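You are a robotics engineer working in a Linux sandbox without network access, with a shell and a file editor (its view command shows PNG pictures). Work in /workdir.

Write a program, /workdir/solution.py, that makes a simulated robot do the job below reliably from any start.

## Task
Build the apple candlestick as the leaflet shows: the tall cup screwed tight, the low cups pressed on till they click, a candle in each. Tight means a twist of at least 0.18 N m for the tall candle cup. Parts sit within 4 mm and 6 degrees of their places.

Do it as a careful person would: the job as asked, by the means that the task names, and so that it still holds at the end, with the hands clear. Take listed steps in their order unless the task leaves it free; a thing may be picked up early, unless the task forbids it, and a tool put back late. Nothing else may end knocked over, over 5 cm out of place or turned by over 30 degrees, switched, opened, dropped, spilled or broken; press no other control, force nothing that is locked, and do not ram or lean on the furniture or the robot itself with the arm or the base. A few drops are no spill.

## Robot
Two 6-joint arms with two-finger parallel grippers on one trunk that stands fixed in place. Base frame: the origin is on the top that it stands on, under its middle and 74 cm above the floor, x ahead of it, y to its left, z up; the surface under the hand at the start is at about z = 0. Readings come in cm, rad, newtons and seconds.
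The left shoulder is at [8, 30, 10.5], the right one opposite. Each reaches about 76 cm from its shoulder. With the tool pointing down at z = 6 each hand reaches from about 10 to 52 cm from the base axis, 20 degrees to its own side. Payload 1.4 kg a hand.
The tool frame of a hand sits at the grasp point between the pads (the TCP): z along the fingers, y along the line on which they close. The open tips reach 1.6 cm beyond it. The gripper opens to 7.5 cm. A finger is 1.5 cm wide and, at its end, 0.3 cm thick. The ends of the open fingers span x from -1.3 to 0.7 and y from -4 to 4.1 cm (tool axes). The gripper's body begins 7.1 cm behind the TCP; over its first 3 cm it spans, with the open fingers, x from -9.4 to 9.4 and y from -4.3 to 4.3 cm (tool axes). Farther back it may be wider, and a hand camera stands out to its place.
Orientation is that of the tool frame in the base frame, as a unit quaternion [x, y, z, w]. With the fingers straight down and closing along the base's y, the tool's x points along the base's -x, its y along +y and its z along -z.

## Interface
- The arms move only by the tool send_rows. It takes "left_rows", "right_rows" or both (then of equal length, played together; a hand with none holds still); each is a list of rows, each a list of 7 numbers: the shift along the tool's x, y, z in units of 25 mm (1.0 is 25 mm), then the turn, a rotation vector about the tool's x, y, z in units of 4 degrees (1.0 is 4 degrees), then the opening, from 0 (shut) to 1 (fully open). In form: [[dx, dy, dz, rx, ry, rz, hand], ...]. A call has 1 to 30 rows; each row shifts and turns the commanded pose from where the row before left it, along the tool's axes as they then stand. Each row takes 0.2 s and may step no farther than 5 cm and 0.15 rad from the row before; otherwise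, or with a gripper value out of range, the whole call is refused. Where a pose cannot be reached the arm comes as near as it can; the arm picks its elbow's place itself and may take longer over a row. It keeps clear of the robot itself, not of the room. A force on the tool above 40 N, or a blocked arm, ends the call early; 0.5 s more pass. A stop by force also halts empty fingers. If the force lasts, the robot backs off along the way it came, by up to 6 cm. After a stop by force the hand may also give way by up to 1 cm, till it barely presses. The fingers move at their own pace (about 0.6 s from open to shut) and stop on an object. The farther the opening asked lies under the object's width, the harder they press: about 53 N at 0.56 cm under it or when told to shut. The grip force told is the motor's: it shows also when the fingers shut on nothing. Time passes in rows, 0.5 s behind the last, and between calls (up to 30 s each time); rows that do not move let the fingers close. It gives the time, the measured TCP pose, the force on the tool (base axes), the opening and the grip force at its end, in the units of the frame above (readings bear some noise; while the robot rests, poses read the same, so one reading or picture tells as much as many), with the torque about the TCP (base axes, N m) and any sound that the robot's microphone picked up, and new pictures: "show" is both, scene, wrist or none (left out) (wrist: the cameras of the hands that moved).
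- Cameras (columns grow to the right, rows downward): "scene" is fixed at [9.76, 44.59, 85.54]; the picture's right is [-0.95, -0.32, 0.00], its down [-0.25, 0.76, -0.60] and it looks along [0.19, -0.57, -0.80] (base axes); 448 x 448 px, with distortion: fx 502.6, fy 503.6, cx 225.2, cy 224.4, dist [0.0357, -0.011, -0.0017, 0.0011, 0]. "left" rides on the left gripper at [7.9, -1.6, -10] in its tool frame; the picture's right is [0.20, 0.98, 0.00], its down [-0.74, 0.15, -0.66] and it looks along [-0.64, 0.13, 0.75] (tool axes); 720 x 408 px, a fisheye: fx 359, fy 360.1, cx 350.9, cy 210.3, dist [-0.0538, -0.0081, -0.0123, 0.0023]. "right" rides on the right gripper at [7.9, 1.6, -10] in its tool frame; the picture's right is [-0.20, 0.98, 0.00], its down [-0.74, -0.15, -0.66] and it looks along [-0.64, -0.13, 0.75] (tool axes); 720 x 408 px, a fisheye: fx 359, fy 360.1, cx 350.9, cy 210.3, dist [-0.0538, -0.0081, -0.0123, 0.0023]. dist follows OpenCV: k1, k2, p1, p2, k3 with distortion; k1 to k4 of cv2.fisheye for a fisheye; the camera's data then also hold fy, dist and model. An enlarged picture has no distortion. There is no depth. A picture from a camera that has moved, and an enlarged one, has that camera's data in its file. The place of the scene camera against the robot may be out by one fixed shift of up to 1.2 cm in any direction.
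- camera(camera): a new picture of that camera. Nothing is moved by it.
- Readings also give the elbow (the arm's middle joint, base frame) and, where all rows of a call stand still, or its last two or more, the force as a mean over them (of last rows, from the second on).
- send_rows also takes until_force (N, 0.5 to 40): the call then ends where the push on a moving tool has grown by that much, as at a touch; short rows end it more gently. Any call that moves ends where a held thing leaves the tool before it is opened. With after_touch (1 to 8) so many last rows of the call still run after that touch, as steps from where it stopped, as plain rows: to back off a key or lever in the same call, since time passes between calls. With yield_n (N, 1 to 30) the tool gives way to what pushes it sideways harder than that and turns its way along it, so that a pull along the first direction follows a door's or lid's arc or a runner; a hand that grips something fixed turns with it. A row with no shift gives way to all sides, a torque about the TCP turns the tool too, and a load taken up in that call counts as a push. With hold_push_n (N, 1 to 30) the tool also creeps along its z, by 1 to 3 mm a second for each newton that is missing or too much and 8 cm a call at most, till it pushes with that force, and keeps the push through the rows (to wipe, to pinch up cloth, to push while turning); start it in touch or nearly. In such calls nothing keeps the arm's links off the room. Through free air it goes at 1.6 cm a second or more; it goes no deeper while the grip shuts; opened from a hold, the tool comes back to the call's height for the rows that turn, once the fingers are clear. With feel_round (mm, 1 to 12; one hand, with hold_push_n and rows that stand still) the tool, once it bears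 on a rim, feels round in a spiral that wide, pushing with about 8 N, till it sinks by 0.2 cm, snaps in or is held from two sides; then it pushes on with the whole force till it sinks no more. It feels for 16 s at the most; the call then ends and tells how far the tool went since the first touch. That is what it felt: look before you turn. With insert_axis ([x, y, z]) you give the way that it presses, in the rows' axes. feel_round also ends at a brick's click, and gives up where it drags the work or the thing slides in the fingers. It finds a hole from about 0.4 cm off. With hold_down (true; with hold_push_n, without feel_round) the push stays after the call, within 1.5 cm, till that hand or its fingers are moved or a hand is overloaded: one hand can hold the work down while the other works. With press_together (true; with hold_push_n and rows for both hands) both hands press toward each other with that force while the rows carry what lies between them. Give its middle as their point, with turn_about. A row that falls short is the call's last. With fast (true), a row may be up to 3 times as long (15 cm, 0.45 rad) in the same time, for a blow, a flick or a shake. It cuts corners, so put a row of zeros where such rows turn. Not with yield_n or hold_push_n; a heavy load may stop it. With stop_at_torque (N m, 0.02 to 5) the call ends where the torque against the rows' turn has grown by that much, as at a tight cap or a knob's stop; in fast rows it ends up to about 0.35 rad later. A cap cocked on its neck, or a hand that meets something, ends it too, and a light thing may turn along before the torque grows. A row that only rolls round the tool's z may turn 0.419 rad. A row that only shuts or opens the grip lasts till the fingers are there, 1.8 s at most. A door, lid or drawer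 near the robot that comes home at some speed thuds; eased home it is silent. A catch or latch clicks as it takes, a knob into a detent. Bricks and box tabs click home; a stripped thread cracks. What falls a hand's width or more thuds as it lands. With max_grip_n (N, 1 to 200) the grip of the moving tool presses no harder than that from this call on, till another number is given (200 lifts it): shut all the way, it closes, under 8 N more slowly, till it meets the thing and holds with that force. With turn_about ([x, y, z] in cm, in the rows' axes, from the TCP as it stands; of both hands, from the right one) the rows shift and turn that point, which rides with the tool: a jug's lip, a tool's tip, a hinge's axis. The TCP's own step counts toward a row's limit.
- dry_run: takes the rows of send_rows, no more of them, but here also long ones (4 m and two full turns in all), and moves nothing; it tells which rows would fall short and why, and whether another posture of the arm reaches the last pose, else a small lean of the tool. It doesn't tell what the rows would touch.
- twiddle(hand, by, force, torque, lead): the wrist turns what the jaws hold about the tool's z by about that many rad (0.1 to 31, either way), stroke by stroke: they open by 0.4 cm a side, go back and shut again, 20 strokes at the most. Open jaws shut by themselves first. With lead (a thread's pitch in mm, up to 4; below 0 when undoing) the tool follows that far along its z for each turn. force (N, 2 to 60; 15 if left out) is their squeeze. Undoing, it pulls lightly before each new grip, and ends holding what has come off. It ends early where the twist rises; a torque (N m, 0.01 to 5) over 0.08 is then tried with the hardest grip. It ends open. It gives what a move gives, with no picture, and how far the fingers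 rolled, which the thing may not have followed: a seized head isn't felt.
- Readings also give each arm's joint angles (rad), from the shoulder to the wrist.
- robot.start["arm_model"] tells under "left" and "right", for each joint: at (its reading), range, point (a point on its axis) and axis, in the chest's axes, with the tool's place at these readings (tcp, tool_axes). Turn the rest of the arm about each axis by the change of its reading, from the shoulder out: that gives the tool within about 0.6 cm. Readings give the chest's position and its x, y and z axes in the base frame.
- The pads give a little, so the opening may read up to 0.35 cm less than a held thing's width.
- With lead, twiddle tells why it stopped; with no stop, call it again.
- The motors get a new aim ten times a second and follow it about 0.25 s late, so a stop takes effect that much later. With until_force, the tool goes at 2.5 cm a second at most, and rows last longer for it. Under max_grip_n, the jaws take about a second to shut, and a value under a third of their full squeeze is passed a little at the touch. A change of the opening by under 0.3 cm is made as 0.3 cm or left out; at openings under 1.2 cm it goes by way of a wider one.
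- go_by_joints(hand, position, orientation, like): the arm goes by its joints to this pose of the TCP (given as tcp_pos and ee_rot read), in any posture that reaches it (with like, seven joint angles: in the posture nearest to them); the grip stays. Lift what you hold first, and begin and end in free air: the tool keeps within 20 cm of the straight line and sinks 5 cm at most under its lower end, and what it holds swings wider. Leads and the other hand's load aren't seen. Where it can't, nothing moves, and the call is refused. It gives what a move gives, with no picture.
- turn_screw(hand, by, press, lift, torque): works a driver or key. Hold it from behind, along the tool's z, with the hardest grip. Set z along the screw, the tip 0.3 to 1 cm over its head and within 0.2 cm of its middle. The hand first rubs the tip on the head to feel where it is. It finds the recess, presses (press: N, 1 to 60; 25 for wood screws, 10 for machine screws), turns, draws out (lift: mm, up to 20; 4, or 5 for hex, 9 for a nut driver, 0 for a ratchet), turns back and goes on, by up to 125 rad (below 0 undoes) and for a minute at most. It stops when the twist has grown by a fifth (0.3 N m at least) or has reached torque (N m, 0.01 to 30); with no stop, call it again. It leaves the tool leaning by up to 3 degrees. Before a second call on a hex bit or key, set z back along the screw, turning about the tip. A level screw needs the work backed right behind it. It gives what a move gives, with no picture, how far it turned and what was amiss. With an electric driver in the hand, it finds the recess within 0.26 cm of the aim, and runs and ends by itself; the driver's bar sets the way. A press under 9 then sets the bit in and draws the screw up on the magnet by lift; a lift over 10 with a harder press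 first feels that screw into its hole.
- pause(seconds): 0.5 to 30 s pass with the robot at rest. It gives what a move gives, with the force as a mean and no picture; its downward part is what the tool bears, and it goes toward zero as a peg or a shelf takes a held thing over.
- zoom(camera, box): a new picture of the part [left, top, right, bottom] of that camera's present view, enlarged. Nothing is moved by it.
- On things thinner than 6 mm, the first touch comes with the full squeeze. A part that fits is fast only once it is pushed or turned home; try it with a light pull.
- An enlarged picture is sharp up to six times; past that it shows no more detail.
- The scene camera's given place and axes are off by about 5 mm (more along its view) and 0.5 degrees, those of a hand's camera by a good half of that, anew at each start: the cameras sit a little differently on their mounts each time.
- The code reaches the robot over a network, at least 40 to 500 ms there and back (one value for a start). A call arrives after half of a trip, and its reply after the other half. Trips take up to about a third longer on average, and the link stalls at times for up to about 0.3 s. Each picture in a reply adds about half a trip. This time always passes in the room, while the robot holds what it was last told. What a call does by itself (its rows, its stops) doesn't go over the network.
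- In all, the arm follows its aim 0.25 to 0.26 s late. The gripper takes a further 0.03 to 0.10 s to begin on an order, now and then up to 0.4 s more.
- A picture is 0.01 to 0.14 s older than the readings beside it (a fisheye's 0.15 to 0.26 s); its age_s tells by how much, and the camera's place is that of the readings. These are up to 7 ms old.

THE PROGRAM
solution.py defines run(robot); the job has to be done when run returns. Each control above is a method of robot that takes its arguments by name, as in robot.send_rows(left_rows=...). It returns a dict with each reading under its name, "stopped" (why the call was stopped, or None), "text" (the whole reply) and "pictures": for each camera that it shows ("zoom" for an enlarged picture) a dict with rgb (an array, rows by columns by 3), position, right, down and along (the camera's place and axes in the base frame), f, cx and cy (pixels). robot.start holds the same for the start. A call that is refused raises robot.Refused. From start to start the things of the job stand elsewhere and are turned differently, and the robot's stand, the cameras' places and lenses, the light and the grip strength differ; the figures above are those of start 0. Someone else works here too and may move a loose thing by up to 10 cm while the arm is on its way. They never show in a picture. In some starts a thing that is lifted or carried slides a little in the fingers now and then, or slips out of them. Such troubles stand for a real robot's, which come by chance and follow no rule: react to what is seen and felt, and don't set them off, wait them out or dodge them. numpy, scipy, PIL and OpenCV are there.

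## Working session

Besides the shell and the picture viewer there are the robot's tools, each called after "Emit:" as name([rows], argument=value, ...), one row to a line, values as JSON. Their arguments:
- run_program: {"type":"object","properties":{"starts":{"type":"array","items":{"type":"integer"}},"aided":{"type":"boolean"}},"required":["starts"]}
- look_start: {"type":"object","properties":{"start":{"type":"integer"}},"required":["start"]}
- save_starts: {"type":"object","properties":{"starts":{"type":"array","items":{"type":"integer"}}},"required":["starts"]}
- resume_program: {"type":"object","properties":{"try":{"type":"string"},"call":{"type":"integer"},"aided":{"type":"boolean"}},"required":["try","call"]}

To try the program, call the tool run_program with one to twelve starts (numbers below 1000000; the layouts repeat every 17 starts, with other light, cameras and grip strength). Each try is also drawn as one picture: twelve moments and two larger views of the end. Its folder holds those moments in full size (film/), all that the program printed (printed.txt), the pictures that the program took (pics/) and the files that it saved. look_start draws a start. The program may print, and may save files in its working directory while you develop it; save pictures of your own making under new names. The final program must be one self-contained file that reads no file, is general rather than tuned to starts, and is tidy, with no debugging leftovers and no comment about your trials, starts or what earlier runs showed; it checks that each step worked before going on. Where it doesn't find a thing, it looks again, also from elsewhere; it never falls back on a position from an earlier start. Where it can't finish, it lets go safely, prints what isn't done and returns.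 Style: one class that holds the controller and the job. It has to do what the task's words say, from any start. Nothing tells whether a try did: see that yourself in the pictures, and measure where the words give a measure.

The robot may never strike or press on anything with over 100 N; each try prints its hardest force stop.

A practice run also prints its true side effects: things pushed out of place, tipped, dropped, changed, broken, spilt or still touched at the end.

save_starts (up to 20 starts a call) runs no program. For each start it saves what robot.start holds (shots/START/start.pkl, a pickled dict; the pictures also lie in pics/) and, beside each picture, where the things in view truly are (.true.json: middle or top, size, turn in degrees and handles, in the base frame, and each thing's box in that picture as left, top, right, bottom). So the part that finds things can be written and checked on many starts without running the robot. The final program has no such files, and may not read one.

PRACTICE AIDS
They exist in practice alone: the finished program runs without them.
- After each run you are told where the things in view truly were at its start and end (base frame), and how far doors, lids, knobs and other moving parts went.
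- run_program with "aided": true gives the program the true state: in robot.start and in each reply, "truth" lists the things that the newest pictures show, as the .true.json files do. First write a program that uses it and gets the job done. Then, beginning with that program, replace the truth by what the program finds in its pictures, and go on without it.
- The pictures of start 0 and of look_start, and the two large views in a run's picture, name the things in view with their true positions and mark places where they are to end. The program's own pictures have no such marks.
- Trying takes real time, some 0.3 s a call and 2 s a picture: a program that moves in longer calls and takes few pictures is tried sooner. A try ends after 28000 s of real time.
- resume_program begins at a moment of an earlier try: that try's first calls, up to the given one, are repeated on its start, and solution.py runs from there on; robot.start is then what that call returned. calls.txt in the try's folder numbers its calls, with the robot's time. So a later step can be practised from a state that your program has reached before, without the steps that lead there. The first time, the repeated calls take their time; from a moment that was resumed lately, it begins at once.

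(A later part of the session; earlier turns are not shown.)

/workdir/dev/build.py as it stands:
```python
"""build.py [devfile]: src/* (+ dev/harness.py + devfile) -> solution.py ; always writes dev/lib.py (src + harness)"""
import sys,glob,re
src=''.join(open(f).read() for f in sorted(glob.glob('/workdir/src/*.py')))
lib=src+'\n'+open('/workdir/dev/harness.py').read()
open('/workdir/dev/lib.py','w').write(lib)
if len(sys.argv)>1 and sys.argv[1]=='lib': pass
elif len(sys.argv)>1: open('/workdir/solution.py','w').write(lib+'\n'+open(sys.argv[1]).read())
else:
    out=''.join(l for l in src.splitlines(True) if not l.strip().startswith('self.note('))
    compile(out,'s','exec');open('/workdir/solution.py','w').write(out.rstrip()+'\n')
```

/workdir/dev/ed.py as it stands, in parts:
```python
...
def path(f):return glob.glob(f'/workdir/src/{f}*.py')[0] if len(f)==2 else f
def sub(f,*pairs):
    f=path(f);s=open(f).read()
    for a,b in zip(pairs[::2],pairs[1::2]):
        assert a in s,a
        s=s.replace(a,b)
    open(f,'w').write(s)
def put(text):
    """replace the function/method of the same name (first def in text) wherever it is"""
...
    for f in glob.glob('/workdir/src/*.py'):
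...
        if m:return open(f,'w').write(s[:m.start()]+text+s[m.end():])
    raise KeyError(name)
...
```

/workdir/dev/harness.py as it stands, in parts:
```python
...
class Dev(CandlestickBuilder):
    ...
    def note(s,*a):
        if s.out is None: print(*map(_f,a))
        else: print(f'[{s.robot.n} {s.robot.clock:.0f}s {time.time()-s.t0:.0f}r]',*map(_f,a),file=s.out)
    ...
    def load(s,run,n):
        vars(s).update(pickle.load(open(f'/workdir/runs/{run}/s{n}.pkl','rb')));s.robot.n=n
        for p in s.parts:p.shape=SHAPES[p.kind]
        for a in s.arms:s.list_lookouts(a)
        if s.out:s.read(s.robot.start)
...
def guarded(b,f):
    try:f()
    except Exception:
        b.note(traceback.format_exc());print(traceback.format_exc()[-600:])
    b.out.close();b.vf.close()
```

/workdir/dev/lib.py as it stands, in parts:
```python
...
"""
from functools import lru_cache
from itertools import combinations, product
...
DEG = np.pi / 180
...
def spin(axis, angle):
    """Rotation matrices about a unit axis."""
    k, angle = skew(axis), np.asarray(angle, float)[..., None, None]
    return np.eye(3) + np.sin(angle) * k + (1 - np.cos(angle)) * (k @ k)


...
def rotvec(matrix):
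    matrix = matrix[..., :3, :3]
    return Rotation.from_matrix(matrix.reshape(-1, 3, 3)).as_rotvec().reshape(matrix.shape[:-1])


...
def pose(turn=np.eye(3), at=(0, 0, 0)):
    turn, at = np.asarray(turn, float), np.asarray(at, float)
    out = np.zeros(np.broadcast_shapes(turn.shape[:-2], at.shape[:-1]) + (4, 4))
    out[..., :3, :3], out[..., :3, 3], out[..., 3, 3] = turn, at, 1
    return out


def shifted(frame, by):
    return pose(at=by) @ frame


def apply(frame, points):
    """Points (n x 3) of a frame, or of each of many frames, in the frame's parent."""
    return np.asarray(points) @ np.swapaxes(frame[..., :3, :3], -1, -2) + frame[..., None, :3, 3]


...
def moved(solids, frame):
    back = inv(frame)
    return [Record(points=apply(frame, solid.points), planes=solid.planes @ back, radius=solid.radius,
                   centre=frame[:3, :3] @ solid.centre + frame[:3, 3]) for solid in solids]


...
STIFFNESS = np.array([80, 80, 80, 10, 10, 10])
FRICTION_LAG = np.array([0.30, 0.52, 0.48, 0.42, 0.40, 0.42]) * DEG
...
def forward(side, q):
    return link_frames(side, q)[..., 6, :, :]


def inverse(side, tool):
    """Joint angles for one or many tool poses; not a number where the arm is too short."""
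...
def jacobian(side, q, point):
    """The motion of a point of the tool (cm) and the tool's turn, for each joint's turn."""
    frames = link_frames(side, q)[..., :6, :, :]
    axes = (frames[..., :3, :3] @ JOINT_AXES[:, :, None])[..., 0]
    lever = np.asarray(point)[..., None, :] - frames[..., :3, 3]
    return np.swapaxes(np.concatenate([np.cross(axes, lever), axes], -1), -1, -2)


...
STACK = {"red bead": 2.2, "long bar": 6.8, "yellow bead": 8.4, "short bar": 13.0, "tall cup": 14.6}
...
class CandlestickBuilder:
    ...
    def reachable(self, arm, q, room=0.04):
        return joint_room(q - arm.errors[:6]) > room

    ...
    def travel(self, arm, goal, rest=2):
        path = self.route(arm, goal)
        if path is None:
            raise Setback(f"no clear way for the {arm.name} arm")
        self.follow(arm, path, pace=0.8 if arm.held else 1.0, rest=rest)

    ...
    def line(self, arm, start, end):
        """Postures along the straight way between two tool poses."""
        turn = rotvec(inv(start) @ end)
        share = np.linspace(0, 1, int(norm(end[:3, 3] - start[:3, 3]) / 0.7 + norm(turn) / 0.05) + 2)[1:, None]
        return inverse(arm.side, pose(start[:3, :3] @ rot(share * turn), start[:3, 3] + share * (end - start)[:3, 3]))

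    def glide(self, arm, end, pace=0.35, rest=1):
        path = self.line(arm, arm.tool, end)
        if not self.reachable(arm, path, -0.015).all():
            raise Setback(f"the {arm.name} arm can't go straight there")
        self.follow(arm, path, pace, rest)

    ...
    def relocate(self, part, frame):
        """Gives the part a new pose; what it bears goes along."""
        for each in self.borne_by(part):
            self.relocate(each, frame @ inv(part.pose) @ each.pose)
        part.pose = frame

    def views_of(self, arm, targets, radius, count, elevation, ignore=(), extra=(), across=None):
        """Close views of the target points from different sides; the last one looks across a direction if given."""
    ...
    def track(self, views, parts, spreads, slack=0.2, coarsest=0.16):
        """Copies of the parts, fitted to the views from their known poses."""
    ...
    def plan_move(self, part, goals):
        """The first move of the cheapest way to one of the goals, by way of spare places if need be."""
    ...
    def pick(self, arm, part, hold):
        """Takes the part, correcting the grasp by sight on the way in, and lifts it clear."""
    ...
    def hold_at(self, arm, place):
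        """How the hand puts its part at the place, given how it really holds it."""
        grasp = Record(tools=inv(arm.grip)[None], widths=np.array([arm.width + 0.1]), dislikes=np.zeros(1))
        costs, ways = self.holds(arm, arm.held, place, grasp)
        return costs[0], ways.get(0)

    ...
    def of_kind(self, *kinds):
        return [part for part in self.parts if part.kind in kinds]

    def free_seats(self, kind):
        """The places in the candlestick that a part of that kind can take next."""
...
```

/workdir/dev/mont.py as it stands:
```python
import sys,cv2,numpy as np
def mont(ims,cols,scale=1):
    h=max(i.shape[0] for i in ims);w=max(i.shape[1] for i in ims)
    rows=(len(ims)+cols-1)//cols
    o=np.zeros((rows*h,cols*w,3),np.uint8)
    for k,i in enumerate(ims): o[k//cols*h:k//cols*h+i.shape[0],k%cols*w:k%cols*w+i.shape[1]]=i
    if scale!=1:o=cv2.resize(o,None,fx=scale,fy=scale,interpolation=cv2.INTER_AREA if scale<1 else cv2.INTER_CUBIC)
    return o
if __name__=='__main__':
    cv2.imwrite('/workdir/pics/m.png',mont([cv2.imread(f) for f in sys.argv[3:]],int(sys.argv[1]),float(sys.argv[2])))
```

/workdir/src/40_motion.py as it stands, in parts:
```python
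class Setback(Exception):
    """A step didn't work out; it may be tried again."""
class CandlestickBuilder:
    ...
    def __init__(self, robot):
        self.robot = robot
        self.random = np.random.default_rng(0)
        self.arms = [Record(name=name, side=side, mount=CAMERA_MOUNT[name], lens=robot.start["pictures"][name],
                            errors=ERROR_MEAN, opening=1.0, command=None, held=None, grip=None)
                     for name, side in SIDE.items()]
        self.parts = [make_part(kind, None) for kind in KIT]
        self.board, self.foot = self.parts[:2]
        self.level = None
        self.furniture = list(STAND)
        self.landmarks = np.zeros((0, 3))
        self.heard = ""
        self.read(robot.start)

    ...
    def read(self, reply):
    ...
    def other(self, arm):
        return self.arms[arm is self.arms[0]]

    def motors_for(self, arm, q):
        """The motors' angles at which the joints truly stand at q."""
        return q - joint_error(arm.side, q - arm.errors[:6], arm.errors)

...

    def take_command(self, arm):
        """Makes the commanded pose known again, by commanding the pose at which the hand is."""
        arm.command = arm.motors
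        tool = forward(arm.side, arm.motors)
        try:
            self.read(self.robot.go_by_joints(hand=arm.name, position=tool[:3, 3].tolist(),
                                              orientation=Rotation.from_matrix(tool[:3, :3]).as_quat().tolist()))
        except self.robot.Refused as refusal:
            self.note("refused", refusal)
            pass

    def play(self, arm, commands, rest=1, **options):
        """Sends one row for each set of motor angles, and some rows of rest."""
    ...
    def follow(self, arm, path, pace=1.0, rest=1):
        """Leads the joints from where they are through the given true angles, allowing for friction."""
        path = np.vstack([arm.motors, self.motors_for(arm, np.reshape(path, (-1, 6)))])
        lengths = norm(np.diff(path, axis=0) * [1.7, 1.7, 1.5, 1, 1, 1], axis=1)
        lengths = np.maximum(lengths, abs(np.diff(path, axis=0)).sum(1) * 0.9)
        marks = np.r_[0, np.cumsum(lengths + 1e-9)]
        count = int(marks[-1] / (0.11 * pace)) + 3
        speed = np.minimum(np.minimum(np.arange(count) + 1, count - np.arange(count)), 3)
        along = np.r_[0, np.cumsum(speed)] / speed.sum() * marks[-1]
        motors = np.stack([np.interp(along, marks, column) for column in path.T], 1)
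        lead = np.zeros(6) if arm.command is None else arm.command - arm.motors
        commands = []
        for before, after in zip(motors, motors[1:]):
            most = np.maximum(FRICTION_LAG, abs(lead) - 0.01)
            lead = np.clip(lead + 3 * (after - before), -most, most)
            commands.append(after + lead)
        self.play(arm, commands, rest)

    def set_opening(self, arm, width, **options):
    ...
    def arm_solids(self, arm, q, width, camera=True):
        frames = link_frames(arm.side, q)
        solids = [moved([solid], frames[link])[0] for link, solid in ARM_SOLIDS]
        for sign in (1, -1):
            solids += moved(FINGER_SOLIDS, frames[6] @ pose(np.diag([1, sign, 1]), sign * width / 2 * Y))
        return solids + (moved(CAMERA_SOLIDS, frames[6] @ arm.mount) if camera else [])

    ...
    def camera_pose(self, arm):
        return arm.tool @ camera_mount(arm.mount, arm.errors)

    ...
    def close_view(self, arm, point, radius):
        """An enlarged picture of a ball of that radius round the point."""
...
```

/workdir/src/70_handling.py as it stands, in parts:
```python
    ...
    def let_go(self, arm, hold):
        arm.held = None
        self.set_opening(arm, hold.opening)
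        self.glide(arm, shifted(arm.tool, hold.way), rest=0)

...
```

```bash
cd /workdir && cat src/65_grasping.py src/70_handling.py src/80_job.py dev/t5.py dev/harness.py dev/v.py dev/ed.py
```

```text
    # ------------------------------------------------------------ planning grasps

    def holds(self, arm, part, place, grasps):
        """Rates the grasps for the part at a place. Gives their costs, and for each how the hand comes and goes.

        The place tells the part's pose, how far it rises straight up from there, and what it rests on.
        """
        tools = place.pose @ symmetries(part.kind) @ grasps.tools[:, None]
        kind, turn = np.nonzero(self.reachable(arm, inverse(arm.side, tools)) & (tools[..., 2, 2] < 0.3))
        costs, ways = np.full(len(tools), np.inf), {}
        close = self.furniture[:1] + moved(part.shape.solids, place.pose) + self.solids_of(only=[self.board, *place.bases])
        things = self.furniture[1:] + self.solids_of([part, self.board, *place.bases])
        if len(kind):
            above = self.clearance(arm, inverse(arm.side, tools[kind, turn]), close, grasps.widths[kind] + 1.1, far=0.5)
            kind, turn = kind[above > 0.08], turn[above > 0.08]
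        if not len(kind):
            return costs, ways
        tools, widths = tools[kind, turn], grasps.widths[kind]

        def sweep(way, width, shares):
            q = inverse(arm.side, shifted(tools[:, None], way[:, None] * shares[:, None]))
            room = joint_room(q - arm.errors[:6]).min(1)
            q, width = np.nan_to_num(q), np.repeat(width, len(shares))
            gap, own = (self.clearance(arm, q, solids, width, far=2.0).reshape(len(q), -1) for solids in (things, close))
            cost = (0.5 / np.maximum(gap.min(1), 0.01)) ** 2 + 0.1 / np.maximum(room, 0.01)
            return np.where((room > 0.035) & (gap.min(1) > 0.1) & (own.min(1) > 0.05), cost, np.inf), gap, own

        up, back = np.tile(Z, (len(tools), 1)), -tools[:, :3, 2]
        total = sweep(place.rise * up, widths + 1.1, np.linspace(0, 1, int(place.rise / 2) + 2))[0]
        exits = 5.5 * unit(np.array([up, back, back * [1, 1, 0.3]]))
        rated = [sweep(way, widths + 1.1, np.linspace(0, 1, 4)) for way in exits]
        leaving = np.array([cost + np.maximum(1.5 - np.minimum(gap, own)[:, -1], 0) for cost, gap, own in rated])
        total = total + leaving.min(0) + grasps.dislikes[kind] + place.steep * angle_between(back, Z)
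        for k in np.argsort(-total):
            if total[k] < np.inf:
                best = leaving[:, k].argmin()
                costs[kind[k]] = total[k]
                ways[kind[k]] = Record(tool=tools[k], way=exits[best, k], width=widths[k],
                                       opening=min(widths[k] + 0.55 + np.clip(rated[best][1][k].min(), 0.3, 1.6), 7.5))
        return costs, ways

    def spare_places(self, part):
        """Free places on the board or the table where the part can be set down for a new grasp."""
        cells = GRID[::6, ::6].reshape(-1, 2)
        cells = cells[(cells[:, 0] > 13) & (cells[:, 0] < 42) & (abs(cells[:, 1]) < 42)]
        local = abs(apply(inv(self.board.pose), np.c_[cells, np.zeros(len(cells))]))[:, :2]
        outside = (local - self.board.shape.corners.max(0)[:2]).max(1)
        spots = np.c_[cells, self.level + BOARD_TOP * (outside < 0)]
        things = self.furniture[1:] + self.solids_of([part, self.board])
        room = np.min([distance(spots + height * Z, things, 20.0) for height in (0.7, 2.5, 8, 14)], axis=0)
        usable = (room > part.shape.radius + 1.5) & (abs(outside) > part.shape.radius + 0.5)
        worth = np.where(usable, np.minimum(room, 9) + 0.5 * np.minimum(abs(outside), 6)
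                         - 0.2 * norm(cells - [26, 0], axis=1), -np.inf)
        places = []
        for _ in range(4):
            if worth.max() > -np.inf:
                spot = spots[worth.argmax()]
                worth[norm(spots - spot, axis=1) < 13] = -np.inf
                for turn, dislike in resting_turns(part.kind):
                    offset = [*(turn @ part.shape.middle)[:2], (part.shape.corners @ turn[2]).min()]
                    places.append(make_place(pose(turn, spot - offset), dislike=6 + dislike))
        if part.kind == "candle":
            places += [make_place(holder.pose, holder, 1.8, dislike=6) for holder in self.parts
                       if holder.kind == "holder" and not self.borne_by(holder)]
        return places

    def plan_move(self, part, goals):
        """The first move of the cheapest way to one of the goals, by way of spare places if need be."""
        grasps = grasps_for(part.kind)
        places = [make_place(part.pose, part.base, 1.8 if part.base else 0), *goals]
        rated, aim = [], slice(1, 1 + len(goals))
        for enough in (12, np.inf):
            rated += [[self.holds(arm, part, place, grasps) for arm in self.arms] for place in places[len(rated):]]
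            costs = np.array([np.concatenate([cost for cost, _ in both]) for both in rated])
            moves = (costs[:, None] + costs).min(2) + [place.dislike for place in places]
            total, before = dijkstra(np.nan_to_num(moves, posinf=0), indices=0, return_predecessors=True)
            if total[aim].min() < enough:
                way = [1 + total[aim].argmin()]
                while before[way[-1]]:
                    way.append(before[way[-1]])
                side, kind = divmod((costs[0] + costs[way[-1]]).argmin(), len(grasps.tools))
                self.note("plan", part.kind, self.arms[side].name, "hops", len(way), "cost", total[aim].min(), "lean", np.arctan2(grasps.tools[kind][0, 2], -grasps.tools[kind][2, 2]) / DEG, "to", places[way[-1]].pose[:3, 3])
                return Record(part=part, arm=self.arms[side], hold=rated[0][side][1][kind], place=places[way[-1]],
                              cost=total[aim].min())
            if costs[0].min() == np.inf:
                break
            places += self.spare_places(part)
        return None

    # ------------------------------------------------------------ handling

    def settle(self, arm, tool, tolerance, point=np.zeros(3)):
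        """Glides to a pose and tries a few times to get a point of the tool within the tolerance."""
        for _ in range(6):
            self.glide(arm, tool, pace=0.25)
            miss = (apply(arm.tool, [point]) - apply(tool, [point]))[0]
            self.note("  settle", miss)
            if norm(miss * [1, 1, 0.6]) < tolerance:
                break

    def pick(self, arm, part, hold):
        """Takes the part, correcting the grasp by sight on the way in, and lifts it clear."""
        self.park(self.other(arm))
        grip = inv(hold.tool) @ part.pose
        self.set_opening(arm, hold.opening)
        self.travel(arm, inverse(arm.side, shifted(hold.tool, hold.way)))
        turns = {"bead": [0.02] * 3, "bar": [0.01, 0.01, 0.1], "cup": [0.05] * 3, "candle": [0.02] * 3}[part.kind.split()[-1]]
        for share, spread in ((0.45, 0.6), (0, 0.25)):
            view = self.close_view(arm, middle_of(part), part.shape.radius + 2)
            seen, = self.track([view], [part], [[spread] * 3 + turns], slack=0.01, coarsest=0.4 * spread)
            if seen.score < 0.35:
                part.pose = None
                raise Setback(f"the {part.kind} isn't where it was")
            part.pose = seen.pose
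            self.settle(arm, shifted(part.pose @ inv(grip), share * hold.way), 0.18 + 0.4 * share)
        self.set_opening(arm, 0)
        self.note("gripped", arm.width, hold.width)
        if abs(arm.width - hold.width + 0.1) > 0.4:
            self.let_go(arm, hold)
            raise Setback(f"the fingers missed the {part.kind}")
        rise = 3.3 if part.base else 3.0
        arm.held, arm.grip, part.base = part, inv(arm.tool) @ part.pose, None
        self.glide(arm, shifted(arm.tool, rise * Z))
        self.check_grip(arm)

    def check_grip(self, arm):
        """Sees how the held part sits in the fingers."""
        part = arm.held
        view = self.close_view(arm, middle_of(part), part.shape.radius + 1.5)
        seen, = self.track([view], [part], [[0.3] * 3 + [0.12] * 3], slack=0.01)
        part.pose, arm.grip = seen.pose, inv(arm.tool) @ seen.pose

    def let_go(self, arm, hold):
        arm.held = None
        self.set_opening(arm, hold.opening)
        self.glide(arm, shifted(arm.tool, hold.way), rest=0)

    def compare(self, arm, base, views, spread):
        """Measures the held part against its base, and updates both the grip and the base's pose."""
        part = arm.held
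        views = [self.close_view(arm, part.pose[:3, 3], 5.5)] + views
        held, below = self.track(views, [part, base], np.array([[1, 1, 1, 0.25, 0.25, 0.25], [1, 1, 1, 0.03, 0.03, 0.15]]) * spread,
                                 slack=[0.03] + [0.3] * (len(views) - 1), coarsest=0.16)
        part.pose, arm.grip = held.pose, inv(arm.tool) @ held.pose
        self.relocate(base, below.pose)

    def line_up(self, arm, place, hold):
        """Brings the held part just over its base, by the sight of both hands. Gives its seat in the base's frame."""
        part, base, watcher = arm.held, place.base, self.other(arm)
        seat = inv(base.pose) @ hold.tool @ arm.grip

        def over(height):
            return shifted(base.pose @ seat, height * base.pose[:3, 2]) @ inv(arm.grip)

        self.travel(arm, inverse(arm.side, over(place.rise)))
        mouth = place.pose[:3, 3] + place.entry * Z
        swept = self.arm_solids(arm, inverse(arm.side, hold.tool), hold.opening) + moved(part.shape.solids, place.pose)
        views = self.views_of(watcher, mouth + np.outer([0.1, 1.2], Z), 7, 2, 15 * DEG, [base, part], swept,
                              across=self.camera_pose(arm)[:3, 3] - mouth)
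        self.compare(arm, base, views, 0.5)
        for _ in range(4):
            self.settle(arm, over(place.entry + 0.3), 0.09, arm.grip[:3, 3])
            self.compare(arm, base, [self.close_view(watcher, mouth, 7)], 0.1)
            miss = inv(base.pose @ seat) @ part.pose
            self.note("lined up", miss[:3, 3] - place.entry * Z, rotvec(miss) / DEG)
            if norm(miss[:2, 3]) < 0.12:
                break
        self.glide(arm, over(max(place.entry - 1.8, 0)), pace=0.15)
        self.note("down", (inv(base.pose @ seat) @ part.pose)[:3, 3] - place.entry * Z, arm.force)
        self.compare(arm, base, [self.close_view(watcher, mouth, 7)], 0.2)
        self.note("seen", (inv(base.pose @ seat) @ part.pose)[:3, 3] - place.entry * Z, arm.force)
        if (inv(base.pose @ seat) @ part.pose)[2, 3] < place.entry - 1.4:
            self.glide(arm, over(0), pace=0.2)
            self.note("seated", (inv(base.pose @ seat) @ part.pose)[:3, 3], arm.force)
            self.let_go(arm, hold)
            part.base, part.done = base, True
            part.pose = base.pose @ pose(seat[:3, :3], STACK[part.kind] * Z)
        else:
            raise Setback("stuck")

    def hold_at(self, arm, place):
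        """How the hand puts its part at the place, given how it really holds it."""
        grasp = Record(tools=inv(arm.grip)[None], widths=np.array([arm.width + 0.1]), dislikes=np.zeros(1))
        costs, ways = self.holds(arm, arm.held, place, grasp)
        return costs[0], ways.get(0)

    # ------------------------------------------------------------ the job

    def of_kind(self, *kinds):
        return [part for part in self.parts if part.kind in kinds]

    def free_seats(self, kind):
        """The places in the candlestick that a part of that kind can take next."""
        stack = [part for part in self.borne_by(self.foot) if part.done]
        if kind in STACK:
            quarters = self.foot.pose @ pose(spin(Z, np.array([0, np.pi / 2])), STACK[kind] * Z)
            along = self.of_kind("long bar")[0].pose[:3, 1] if kind == "short bar" else self.board.pose[:3, 0]
            seat, entry = max(quarters, key=lambda frame: abs(frame[:3, 0] @ along)), self.foot.shape.height - STACK[kind]
            drops = (0.1, 1.2, 2.4) if "bead" in kind else (0,)
            return [make_place(shifted(seat, drop * Z), self.foot, entry - drop, 1.5 * drop, beside=stack) for drop in drops]
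        if kind == "low cup":
            seats = [make_place(bar.pose @ pose(at=peg), bar, 0.9, steep=2.0)
                     for bar in self.of_kind("long bar", "short bar") for peg in bar.shape.pegs]
        else:
            seats = [make_place(cup.pose @ pose(at=(cup.shape.height - SOCKET_DEPTH) * Z), cup, SOCKET_DEPTH)
                     for cup in self.of_kind("tall cup", "low cup") if cup.done]
        seats = [seat for seat in seats
                 if not any(part.done and norm((part.pose - seat.pose)[:3, 3]) < 3 for part in self.borne_by(seat.base))]
        return sorted(seats, key=lambda seat: -seat.pose[0, 3] - 0.2 * seat.pose[2, 3])[:1]

    def survey(self):
        views = []
        for arm in self.arms:
            for q in SURVEY:
                self.follow(arm, self.mirrored(arm, q), rest=3)
                views.append(self.wide_view(arm))
            self.follow(arm, self.mirrored(arm, PARK))
        return views

    def get_ready(self):
        for arm in self.arms:
            raised = pose(leaning(0, 20 * DEG), [*arm.tool[:2, 3], 20])
            self.follow(arm, [inverse(arm.side, raised), self.mirrored(arm, PARK)])
            self.set_opening(arm, 0)
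        views = self.survey()
        self.calibrate(views)
        for arm in self.arms:
            self.list_lookouts(arm)
        self.furniture += self.leaflet_solid()
        self.find_missing(views)
        for candle in self.of_kind("candle"):
            candle.base = make_part("holder", pose(at=[*candle.pose[:2, 3], self.level + BOARD_TOP]))
            self.parts.append(candle.base)

def run(robot):
    b=Dev(robot)
    def job():
        b.get_ready()
        for kind in KIT[2:6]:
            b.save(kind);p=b.of_kind(kind)[0]
            if 'bead' in kind:b.inspect(p)
            m=b.plan_move(p,b.free_seats(kind));b.pick(m.arm,p,m.hold)
            c,h=b.hold_at(m.arm,m.place);b.note('hold',c);b.line_up(m.arm,m.place,h)
            b.park(b.other(m.arm));b.park(m.arm)
        b.save('tall')
    guarded(b,job)
import pickle,time,traceback,os,sys
np.set_printoptions(precision=2,suppress=True,linewidth=200)
def _f(x):
    if isinstance(x,(float,np.floating)):return f'{x:.2f}'
    if isinstance(x,(tuple,list)):return '('+' '.join(_f(y) for y in x)+')'
    return str(x)
class Proxy:
    def __init__(s,robot,owner,n=0): s.r=robot;s.o=owner;s.n=n;s.Refused=robot.Refused;s.start=robot.start;s.clock=0;s.truth=robot.start.get('truth')
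    def __getattr__(s,name):
        f=getattr(s.r,name)
        def g(**k):
            s.n+=1
            r=f(**k);s.clock=r.get('clock',s.clock);s.truth=r.get('truth',s.truth)
            for t in r['text'].split('\n'):
                if not t.startswith(('left_','right_','chest','clock','taken')) and 'joints allow' not in t and 'times; it has' not in t: s.o.note('  TEXT',t)
            return r
        return g
class Dev(CandlestickBuilder):
    out=None;nview=0
    def __init__(s,robot):
        s.t0=time.time();s.out=open('log.txt','w',buffering=1);s.vf=open('views.pkl','wb')
        if not {'left','right'}<=set(robot.start.get('pictures',{})): robot.start['pictures']=pickle.load(open('/workdir/shots/0/start.pkl','rb'))['pictures']
        super().__init__(Proxy(robot,s))
    def note(s,*a):
        if s.out is None: print(*map(_f,a))
        else: print(f'[{s.robot.n} {s.robot.clock:.0f}s {time.time()-s.t0:.0f}r]',*map(_f,a),file=s.out)
    def make_view(s,*a):
        v=super().make_view(*a)
        if s.out is not None:
            v.n=s.robot.n
            d={k:x for k,x in vars(v).items() if k not in('arm','robot','maps','rgb','valid')};d['hand']=v.arm.name
            d['jpg']=cv2.imencode('.jpg',v.rgb[:,:,::-1],[cv2.IMWRITE_JPEG_QUALITY,96,cv2.IMWRITE_JPEG_SAMPLING_FACTOR,cv2.IMWRITE_JPEG_SAMPLING_FACTOR_444])[1];d['vpng']=cv2.imencode('.png',v.valid)[1]
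            d['parts']=[(p.kind,p.pose.copy()) for p in s.parts if p.pose is not None]
            pickle.dump(d,s.vf);s.vf.flush()
        return v
    def draw(s,views,parts,screens=()):
        if s.out is None:return
        for v in views:
            im=v.rgb[:,:,::-1].copy()
            for p in parts:
                oth=[x for q in parts if q is not p for x in moved(q.shape.solids,q.pose)]
                P,_,rim,_=visible_outline(v,p,oth+list(screens))
                for x in project(v,P)[0]:cv2.circle(im,tuple(int(t) for t in x*8),12,(255,0,255) if p is parts[0] else (255,255,0),-1,cv2.LINE_AA,3)
            cv2.imwrite(f'v{v.n}.jpg',upright(v,im))
    def save(s,tag=''):
        d={k:x for k,x in vars(s).items() if k not in('robot','out','vf','t0')}
        L=[vars(a).pop('lookouts') for a in s.arms];pickle.dump(d,open(f's{s.robot.n}.pkl','wb'))
        for a,l in zip(s.arms,L):a.lookouts=l
        s.note('SAVED',tag)
    def load(s,run,n):
        vars(s).update(pickle.load(open(f'/workdir/runs/{run}/s{n}.pkl','rb')));s.robot.n=n
        for p in s.parts:p.shape=SHAPES[p.kind]
        for a in s.arms:s.list_lookouts(a)
        if s.out:s.read(s.robot.start)
def upright(v,a,size=720):
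    up=v.pose[:3,:3].T@Z;ang=np.degrees(np.arctan2(up[0],-up[1]))
    M=cv2.getRotationMatrix2D((a.shape[1]/2,a.shape[0]/2),ang,size/max(a.shape[:2]));M[:,2]+=[size/2-a.shape[1]/2,size/2-a.shape[0]/2]
    a=cv2.warpAffine(a,M,(size,size));cv2.putText(a,f'{v.n}{v.arm.name[0]}',(10,50),0,1.6,(255,0,255),4);return a
def offline(start=0):
    b=Dev.__new__(Dev);r=Record(start=pickle.load(open(f'/workdir/shots/{start}/start.pkl','rb')),Refused=KeyError)
    CandlestickBuilder.__init__(b,r);return b
def load_views(b,d,sel=None):
    o={};f=open(d+'/views.pkl','rb')
    while True:
        try:x=pickle.load(f)
        except (EOFError,pickle.UnpicklingError):return o
        if sel is not None and x['n'] not in sel:continue
        v=Record(**x);v.arm=b.arms[x['hand']=='right'];v.rgb=cv2.imdecode(v.jpg,1)[:,:,::-1].copy();v.valid=cv2.imdecode(v.vpng,0);v.maps={};v.robot=b.robot_bodies(v.postures);o[v.n]=v
def guarded(b,f):
    try:f()
    except Exception:
        b.note(traceback.format_exc());print(traceback.format_exc()[-600:])
    b.out.close();b.vf.close()
"""v.py run cols scale n..: montage of saved overlays"""
import sys,glob,cv2;sys.path.insert(0,'/workdir/dev')
from mont import mont
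d=glob.glob(f'/workdir/runs/{sys.argv[1]}*')[0] if '_' not in sys.argv[1] else '/workdir/runs/'+sys.argv[1]
F=sorted(glob.glob(d+'/v*.jpg'),key=lambda f:int(f.split('/v')[-1][:-4]))
def ok(n):return len(sys.argv)<5 or any(int(a.split('-')[0])<=n<=int(a.split('-')[-1]) for a in sys.argv[4:])
cv2.imwrite('/workdir/pics/m.png',mont([cv2.imread(f) for f in F if ok(int(f.split('/v')[-1][:-4]))],int(sys.argv[2]),float(sys.argv[3])))
import glob,re
def path(f):return glob.glob(f'/workdir/src/{f}*.py')[0] if len(f)==2 else f
def sub(f,*pairs):
    f=path(f);s=open(f).read()
    for a,b in zip(pairs[::2],pairs[1::2]):
        assert a in s,a
        s=s.replace(a,b)
    open(f,'w').write(s)
def put(text):
    """replace the function/method of the same name (first def in text) wherever it is"""
    text=text.strip('\n')+'\n';ind,name=re.match(r'( *)def (\w+)',text).groups()
    for f in glob.glob('/workdir/src/*.py'):
        s=open(f).read();m=re.search(rf'^{ind}def {name}\(.*\n(?:\n*{ind} .*\n)*',s,re.M)
        if m:return open(f,'w').write(s[:m.start()]+text+s[m.end():])
    raise KeyError(name)
if __name__=='__main__':
    import sys
    for name in sys.argv[1:]:
        for f in glob.glob('/workdir/src/*.py'):
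            m=re.search(rf'^( *)def {name}\(.*\n(?:\n*\1 .*\n)*',open(f).read(),re.M)
            if m:print(m.group(0))
```

```bash
cd /workdir && python3 dev/v.py 013_start1 3 0.6 133-146 && ls runs/013_start1 | head -60 | tr '\n' ' '
```

```text
calls.txt film film.png log.txt pics printed.txt s115.pkl s58.pkl solution.py v104.jpg v105.jpg v107.jpg v108.jpg v119.jpg v121.jpg v126.jpg v131.jpg v134.jpg v135.jpg v142.jpg v143.jpg v145.jpg v146.jpg v60.jpg v62.jpg v65.jpg v67.jpg v71.jpg v76.jpg v80.jpg v81.jpg v88.jpg v89.jpg v96.jpg v97.jpg views.pkl 
```

View /workdir/pics/m.png

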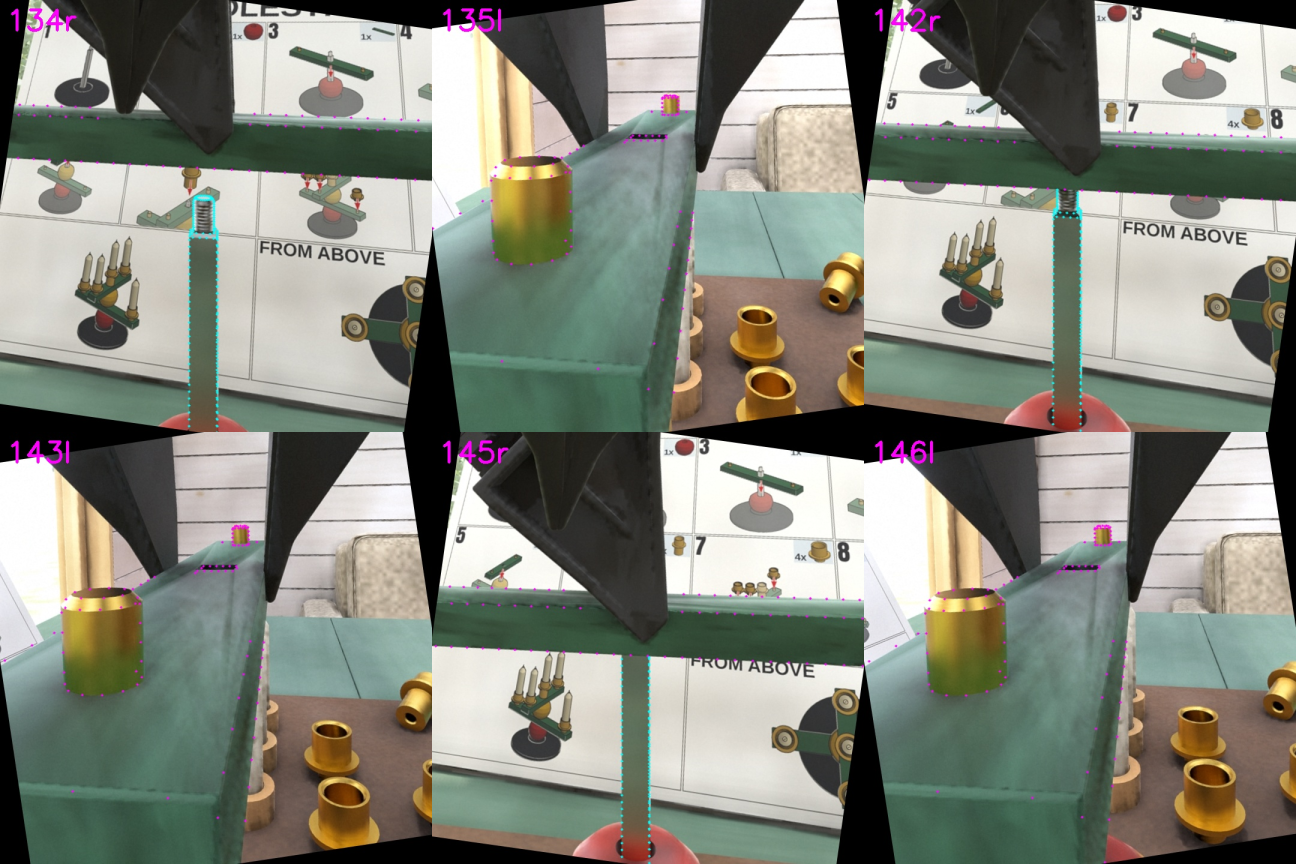

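```bash
cd /workdir && python3 dev/v.py 013_start8 3 0.6 71 100-101 103 115-117
```

```text
(no output)
```

View /workdir/pics/m.png

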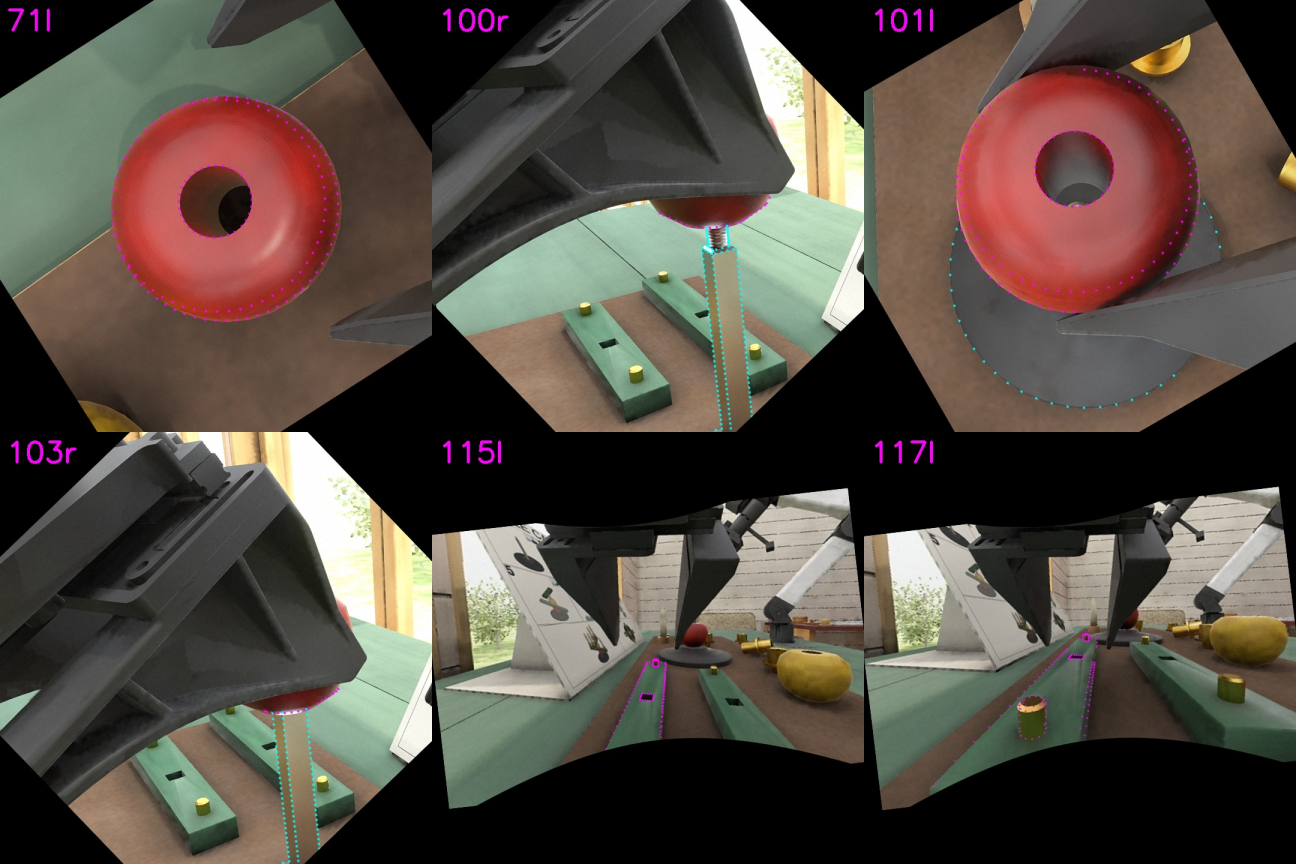

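```bash
cd /workdir && cat > dev/t6.py <<'EOF'

def run(robot):
    b=Dev(robot);b.load('013_start1',115)
    def job():
        kind='long bar';p=b.of_kind(kind)[0]
        m=b.plan_move(p,b.free_seats(kind));b.pick(m.arm,p,m.hold);arm=m.arm
        c,h=b.hold_at(arm,m.place)
        T=shifted(h.tool,(m.place.entry+2.5)*Z)
        b.travel(arm,inverse(arm.side,T))
        for amp,pace in ((1.0,0.1),(2.0,0.15),(1.2,0.3)):
            for k in range(7):
                t=shifted(T,b.random.normal(0,.12,3));q=inverse(arm.side,t)
                s=np.sign(inverse(arm.side,shifted(T,Z))-inverse(arm.side,T))
                b.follow(arm,[q+s*amp*DEG,q],pace=pace,rest=1)
                b.note(amp,pace,(arm.q-q)/DEG,(arm.tool-t)[:3,3])
        b.note(s)
    guarded(b,job)
EOF
python3 dev/build.py dev/t6.py
```

```text
(no output)
```

Emit:
resume_program(try="013_start1", call=115)

```text
start 1: the program ran to its end; ended at 458 s after 32 calls; force stops 0; side effects: stake long is still touched; picture: runs/014_start1/film.png
truly, at the start (base frame, cm): candlestick foot middle [38.0, -3.0, 9.1], turned -90.0 degrees; red apple bead middle [27.8, 24.4, 3.5], turned 93.0 degrees; long candle arm middle [44.5, 17.0, 2.5], turned -90.0 degrees; yellow apple bead middle [23.2, 10.9, 3.5], turned -153.0 degrees; short candle arm middle [37.5, 17.0, 2.5], turned -90.0 degrees; short candle middle [38.5, -17.0, 6.2], turned -90.0 degrees; short candle middle [38.5, -22.5, 6.2], turned -90.0 degrees; short candle middle [38.5, -28.0, 6.2], turned -94.0 degrees; short candle middle [44.5, -19.7, 6.2], turned -90.0 degrees; short candle middle [44.5, -25.2, 6.2], turned -90.0 degrees; tall candle cup middle [24.6, -30.9, 2.9], turned 57.0 degrees; low candle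 cup middle [33.0, -14.5, 2.9], turned -90.0 degrees; low candle cup middle [33.0, -21.5, 2.9], turned -90.0 degrees; low candle cup middle [26.8, -17.2, 2.9], turned -54.0 degrees; low candle cup middle [25.9, -8.3, 2.9], turned 136.0 degrees; candlestick work board middle [36.0, -3.0, 1.5], turned -90.0 degrees
truly, at the end (base frame, cm): candlestick foot middle [38.0, -3.0, 9.1], turned -90.0 degrees; red apple bead middle [38.1, -3.0, 5.7], turned 77.0 degrees; long candle arm middle [37.5, -3.0, 19.8], turned -90.0 degrees; yellow apple bead middle [23.2, 10.9, 3.5], turned -153.0 degrees; short candle arm middle [37.5, 17.0, 2.5], turned -90.0 degrees; short candle middle [38.5, -17.0, 6.2], turned -90.0 degrees; short candle middle [38.5, -22.5, 6.2], turned -90.0 degrees; short candle middle [38.5, -28.1, 6.2], turned -94.0 degrees; short candle middle [44.5, -19.7, 6.2], turned -90.0 degrees; short candle middle [44.5, -25.2, 6.2], turned -90.0 degrees; tall candle cup middle [24.6, -30.9, 2.9], turned 57.0 degrees; low candle cup middle [33.0, -14.5, 2.9], turned -90.0 degrees; low candle cup middle [33.0, -21.5, 2.9], turned -90.0 degrees; low candle cup middle [26.8, -17.2, 2.9], turned -54.0 degrees; low candle cup middle [25.9, -8.3, 2.9], turned 136.0 degrees; candlestick work board middle [36.0, -3.0, 1.5], turned -90.0 degrees
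```

```bash
cd /workdir && tail -22 runs/014_start1/log.txt | cut -d']' -f2-
```

```text
 1.00 0.10 [-0.15  1.15 -0.86  1.1  -0.16 -0.23] [-0.05 -0.06 -0.54]
 1.00 0.10 [-0.09  0.82 -0.59  0.74 -0.25 -0.02] [ 0.01 -0.02 -0.41]
 1.00 0.10 [-0.13  0.88 -0.34  0.54 -0.37  0.02] [ 0.04 -0.03 -0.57]
 1.00 0.10 [-0.25  0.91 -0.4   0.73  0.08 -0.19] [-0.18 -0.14 -0.55]
 1.00 0.10 [-0.04  1.02 -0.66  0.68 -0.08  0.18] [ 0.08 -0.06 -0.5 ]
 1.00 0.10 [ 0.03  0.99 -0.62  0.6   0.01 -0.07] [ 0.09 -0.05 -0.47]
 1.00 0.10 [ 0.02  1.27 -1.09  1.16  0.02  0.22] [ 0.08 -0.04 -0.49]
 2.00 0.15 [-0.27  1.39 -1.08  1.06 -0.03 -0.13] [-0.06 -0.21 -0.58]
 2.00 0.15 [ 0.07  1.11 -0.65  0.61 -0.06  0.12] [ 0.17 -0.03 -0.54]
 2.00 0.15 [-0.21  1.38 -1.09  1.11 -0.01 -0.08] [-0.04 -0.18 -0.57]
 2.00 0.15 [ 0.04  1.04 -0.37  0.63 -0.08  0.17] [ 0.09  0.01 -0.66]
 2.00 0.15 [-0.02  1.18 -0.67  0.89 -0.15  0.08] [ 0.06 -0.01 -0.64]
 2.00 0.15 [ 0.05  1.21 -0.82  0.83  0.08  0.28] [ 0.12 -0.06 -0.55]
 2.00 0.15 [-0.08  1.49 -1.03  1.15 -0.08  0.06] [ 0.05 -0.09 -0.7 ]
 1.20 0.30 [ 0.    1.31 -0.89  0.97  0.    0.14] [ 0.09 -0.06 -0.61]
 1.20 0.30 [ 0.13  1.41 -1.02  1.15 -0.02  0.41] [ 0.17  0.03 -0.63]
 1.20 0.30 [-0.13  1.11 -0.9   0.72 -0.02 -0.06] [ 0.05 -0.16 -0.42]
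 1.20 0.30 [-0.07  1.09 -1.06  0.99  0.05 -0.16] [ 0.01 -0.1  -0.35]
 1.20 0.30 [ 0.    1.05 -0.8   0.84 -0.11 -0.02] [ 0.08 -0.03 -0.46]
 1.20 0.30 [ 0.09  1.07 -0.98  0.98  0.09  0.18] [ 0.11 -0.01 -0.37]
 1.20 0.30 [-0.14  1.08 -0.54  0.69 -0.03  0.13] [-0.01 -0.12 -0.59]
 [ 0.  1. -1.  1.  0.  0.]
```

```bash
cd /workdir && cat > /tmp/e.py <<'EOF'
import sys;sys.path.insert(0,'dev')
from ed import *
sub('40','''        lead = np.zeros(6) if arm.command is None else arm.command - arm.motors
        commands = []
        for before, after in zip(motors, motors[1:]):
            most = np.maximum(FRICTION_LAG, abs(lead) - 0.01)
            lead = np.clip(lead + 3 * (after - before), -most, most)
            commands.append(after + lead)
        self.play(arm, commands, rest)
''','''        self.lead(arm, motors[1:], np.zeros(6), rest)

    def lead(self, arm, motors, strain, rest=1):
        """Commands the motors ahead of the given angles by their friction, and by a strain that makes the hand push."""
        if arm.command is None:
            self.take_command(arm)
        rise = int(abs(strain - arm.strain).sum() / 0.05) + 1
        motors = np.vstack([[arm.motors] * rise, motors])
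        ahead, commands = arm.command - arm.strain - arm.motors, []
        for k, (before, after) in enumerate(zip(motors, motors[1:])):
            most = np.maximum(FRICTION_LAG, abs(ahead) - 0.01)
            ahead = np.clip(ahead + 3 * (after - before), -most, most)
            commands.append(after + ahead + strain + (arm.strain - strain) * max(1 - (k + 1) / rise, 0))
        arm.strain = strain
        self.play(arm, commands, rest)

    def push(self, arm, tools, point, force, torque=np.zeros(3)):
        """Leads the tool through the poses, one a row, while it exerts a force at a point and a torque."""
        q = inverse(arm.side, tools)
        if not self.reachable(arm, q, -0.015).all():
            raise Setback(f"the {arm.name} arm can't push there")
        self.lead(arm, self.motors_for(arm, q), np.r_[force / 100, torque] @ jacobian(arm.side, q[-1], point) / STIFFNESS)
''','''        arm.command = arm.motors
        tool''','''        arm.command, arm.strain = arm.motors, np.zeros(6)
        tool''','command=None, held=None, grip=None)','command=None, sag=np.zeros(3), held=None, grip=None)')
put('''
    def take_command(self, arm):
        """Makes the commanded pose known again, by commanding the pose at which the hand is."""
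        arm.command, arm.strain = arm.motors, np.zeros(6)
        tool = forward(arm.side, arm.motors)
        with suppress(self.robot.Refused):
            self.read(self.robot.go_by_joints(hand=arm.name, position=tool[:3, 3].tolist(),
                                              orientation=Rotation.from_matrix(tool[:3, :3]).as_quat().tolist()))
''')
sub('00','from functools','from contextlib import suppress\nfrom functools')
sub('dev/harness.py','''            r=f(**k);s.clock''','''            try:r=f(**k)
            except s.Refused as e:s.o.note('  REFUSED',name,e);raise
            s.clock''')
sub('60','''        self.follow(arm, path, pace=0.8 if''','''        arm.sag = np.zeros(3)
        self.follow(arm, path, pace=0.8 if''','path = self.line(arm, arm.tool, end)','path = self.line(arm, arm.tool, shifted(end, -arm.sag))')
put('''
    def settle(self, arm, tool, tolerance, point=np.zeros(3)):
        """Glides to a pose and tries a few times to get a point of the tool within the tolerance."""
        for _ in range(4):
            self.glide(arm, tool, pace=0.25)
            miss = (apply(arm.tool, [point]) - apply(tool, [point]))[0]
            arm.sag = np.clip(arm.sag + miss * [0.3, 0.3, 0.7], -0.8, 0.3)
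            self.note("  settle", miss)
            if norm(miss * [1, 1, 0.5]) < tolerance:
                break
''')
sub('70','''            if seen.score < 0.35:
                part.pose = None
                raise Setback(f"the {part.kind} isn't where it was")
            part.pose = seen.pose
''','''            if seen.score > 0.3:
                part.pose = seen.pose
            elif share:
                part.pose = None
                raise Setback(f"the {part.kind} isn't where it was")
''')
s=open('src/70_handling.py').read()
i=s.index('    def compare(');j=s.index('    def hold_at(')
open('src/70_handling.py','w').write(s[:i]+s[j:])
open('src/75_joining.py','w').write('''
    # ------------------------------------------------------------ joining parts

    def tool_over(self, joint, height, offset=np.zeros(3), turn=0.0):
        """The tool's pose when the held part is that high over its seat, and shifted and turned by so much."""
        return joint.base.pose @ pose(at=height * Z + offset) @ joint.seat @ pose(spin(Z, turn)) @ inv(joint.arm.grip)

    def misfit(self, joint):
        """The held part's pose as seen from its seat."""
        return inv(joint.base.pose @ joint.seat) @ joint.part.pose

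    def height(self, joint):
        return self.misfit(joint)[2, 3]

    def compare(self, joint, spread, views=None):
        """Measures the held part against its base, and updates both the grip and the base's pose."""
        arm, part = joint.arm, joint.part
        views = [self.close_view(arm, part.pose[:3, 3], 5.5)] + (views or [self.close_view(self.other(arm), joint.mouth, 7)])
        spreads = spread * np.array([[1, 1, 1, 0.25, 0.25, 0.25], [1, 1, 1, 0.02, 0.02, 0.15]])
        held, below = self.track(views, [part, joint.base], spreads, slack=[0.03] + [0.3] * (len(views) - 1))
        part.pose, arm.grip = held.pose, inv(arm.tool) @ held.pose
        self.relocate(joint.base, below.pose)
        self.note("seen", self.misfit(joint)[:3, 3] - joint.entry * Z, rotvec(self.misfit(joint)) / DEG)

    def present(self, arm, place, hold):
        """Brings the held part over its base, and the other hand to watch. Gives the joint that is to be made."""
        part, base = arm.held, place.base
        joint = Record(arm=arm, part=part, base=base, seat=inv(base.pose) @ hold.tool @ arm.grip, entry=place.entry,
                       mouth=place.pose[:3, 3] + place.entry * Z)
        self.travel(arm, inverse(arm.side, self.tool_over(joint, place.rise)))
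        arm.sag = (self.height(joint) - place.rise) * Z
        swept = self.arm_solids(arm, inverse(arm.side, hold.tool), hold.opening) + moved(part.shape.solids, place.pose)
        views = self.views_of(self.other(arm), joint.mouth + np.outer([0.1, 1.2], Z), 7, 2, 15 * DEG, [base, part], swept,
                              across=self.camera_pose(arm)[:3, 3] - joint.mouth)
        self.compare(joint, 0.5, views)
        return joint

    def line_up(self, joint):
        for _ in range(3):
            self.settle(joint.arm, self.tool_over(joint, joint.entry + 0.4), 0.12, joint.arm.grip[:3, 3])
            self.compare(joint, 0.1)
            if norm(self.misfit(joint)[:2, 3]) < 0.14:
                break

    def bear_down(self, joint, force, stir=0.0, wag=0.0):
        """Pushes the part towards its seat, stirring it in small circles and wagging it about its axis."""
        phase = np.linspace(0, 4 * np.pi, 17 if stir else 3)[1:]
        swell = np.minimum(1.5 * np.sin(phase / 4), 1)
        offsets = stir * swell[:, None] * (spin(Z, phase) @ X)
        tools = self.tool_over(joint, self.height(joint), offsets, wag * swell * np.sin(1.5 * phase))
        self.push(joint.arm, tools, joint.part.pose[:3, 3], -force * Z)
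        self.note("bear", force, stir, self.misfit(joint)[:3, 3] - joint.entry * Z, rotvec(self.misfit(joint)) / DEG, joint.arm.force)

    def slide_home(self, joint):
        """Works a part that slides freely down onto its seat. Tells whether it got there."""
        efforts = [(2, 0), (3, 0.12), (4, 0.22), (6, 0.15), (5, 0.3)]
        stalls = 0
        while self.height(joint) > 0.25 and stalls < len(efforts):
            before = self.height(joint)
            if stalls == 0 and before < joint.entry - 1.6:
                self.glide(joint.arm, self.tool_over(joint, max(before - 3, 0)), pace=0.2)
                self.note("slid", self.misfit(joint)[:3, 3], joint.arm.force)
            else:
                self.bear_down(joint, *efforts[stalls], wag=stalls * DEG * ("bar" in joint.part.kind))
            stalls = 0 if before - self.height(joint) > 0.2 else stalls + 1
        return self.height(joint) < 0.4

    def join(self, arm, place, hold):
        joint = self.present(arm, place, hold)
        for _ in range(3):
            self.line_up(joint)
            if self.slide_home(joint):
                break
            self.compare(joint, 0.2)
        else:
            raise Setback("stuck")
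        self.bear_down(joint, 0)
        self.let_go(arm, hold)
        joint.part.base, joint.part.done = joint.base, True
        joint.part.pose = joint.base.pose @ pose(joint.seat[:3, :3], STACK[joint.part.kind] * Z)
''')
EOF
python3 /tmp/e.py && sed -i 's/b.line_up(m.arm,m.place,h)/b.join(m.arm,m.place,h)/' dev/t5.py && python3 dev/build.py dev/t5.py
```

```text
(no output)
```

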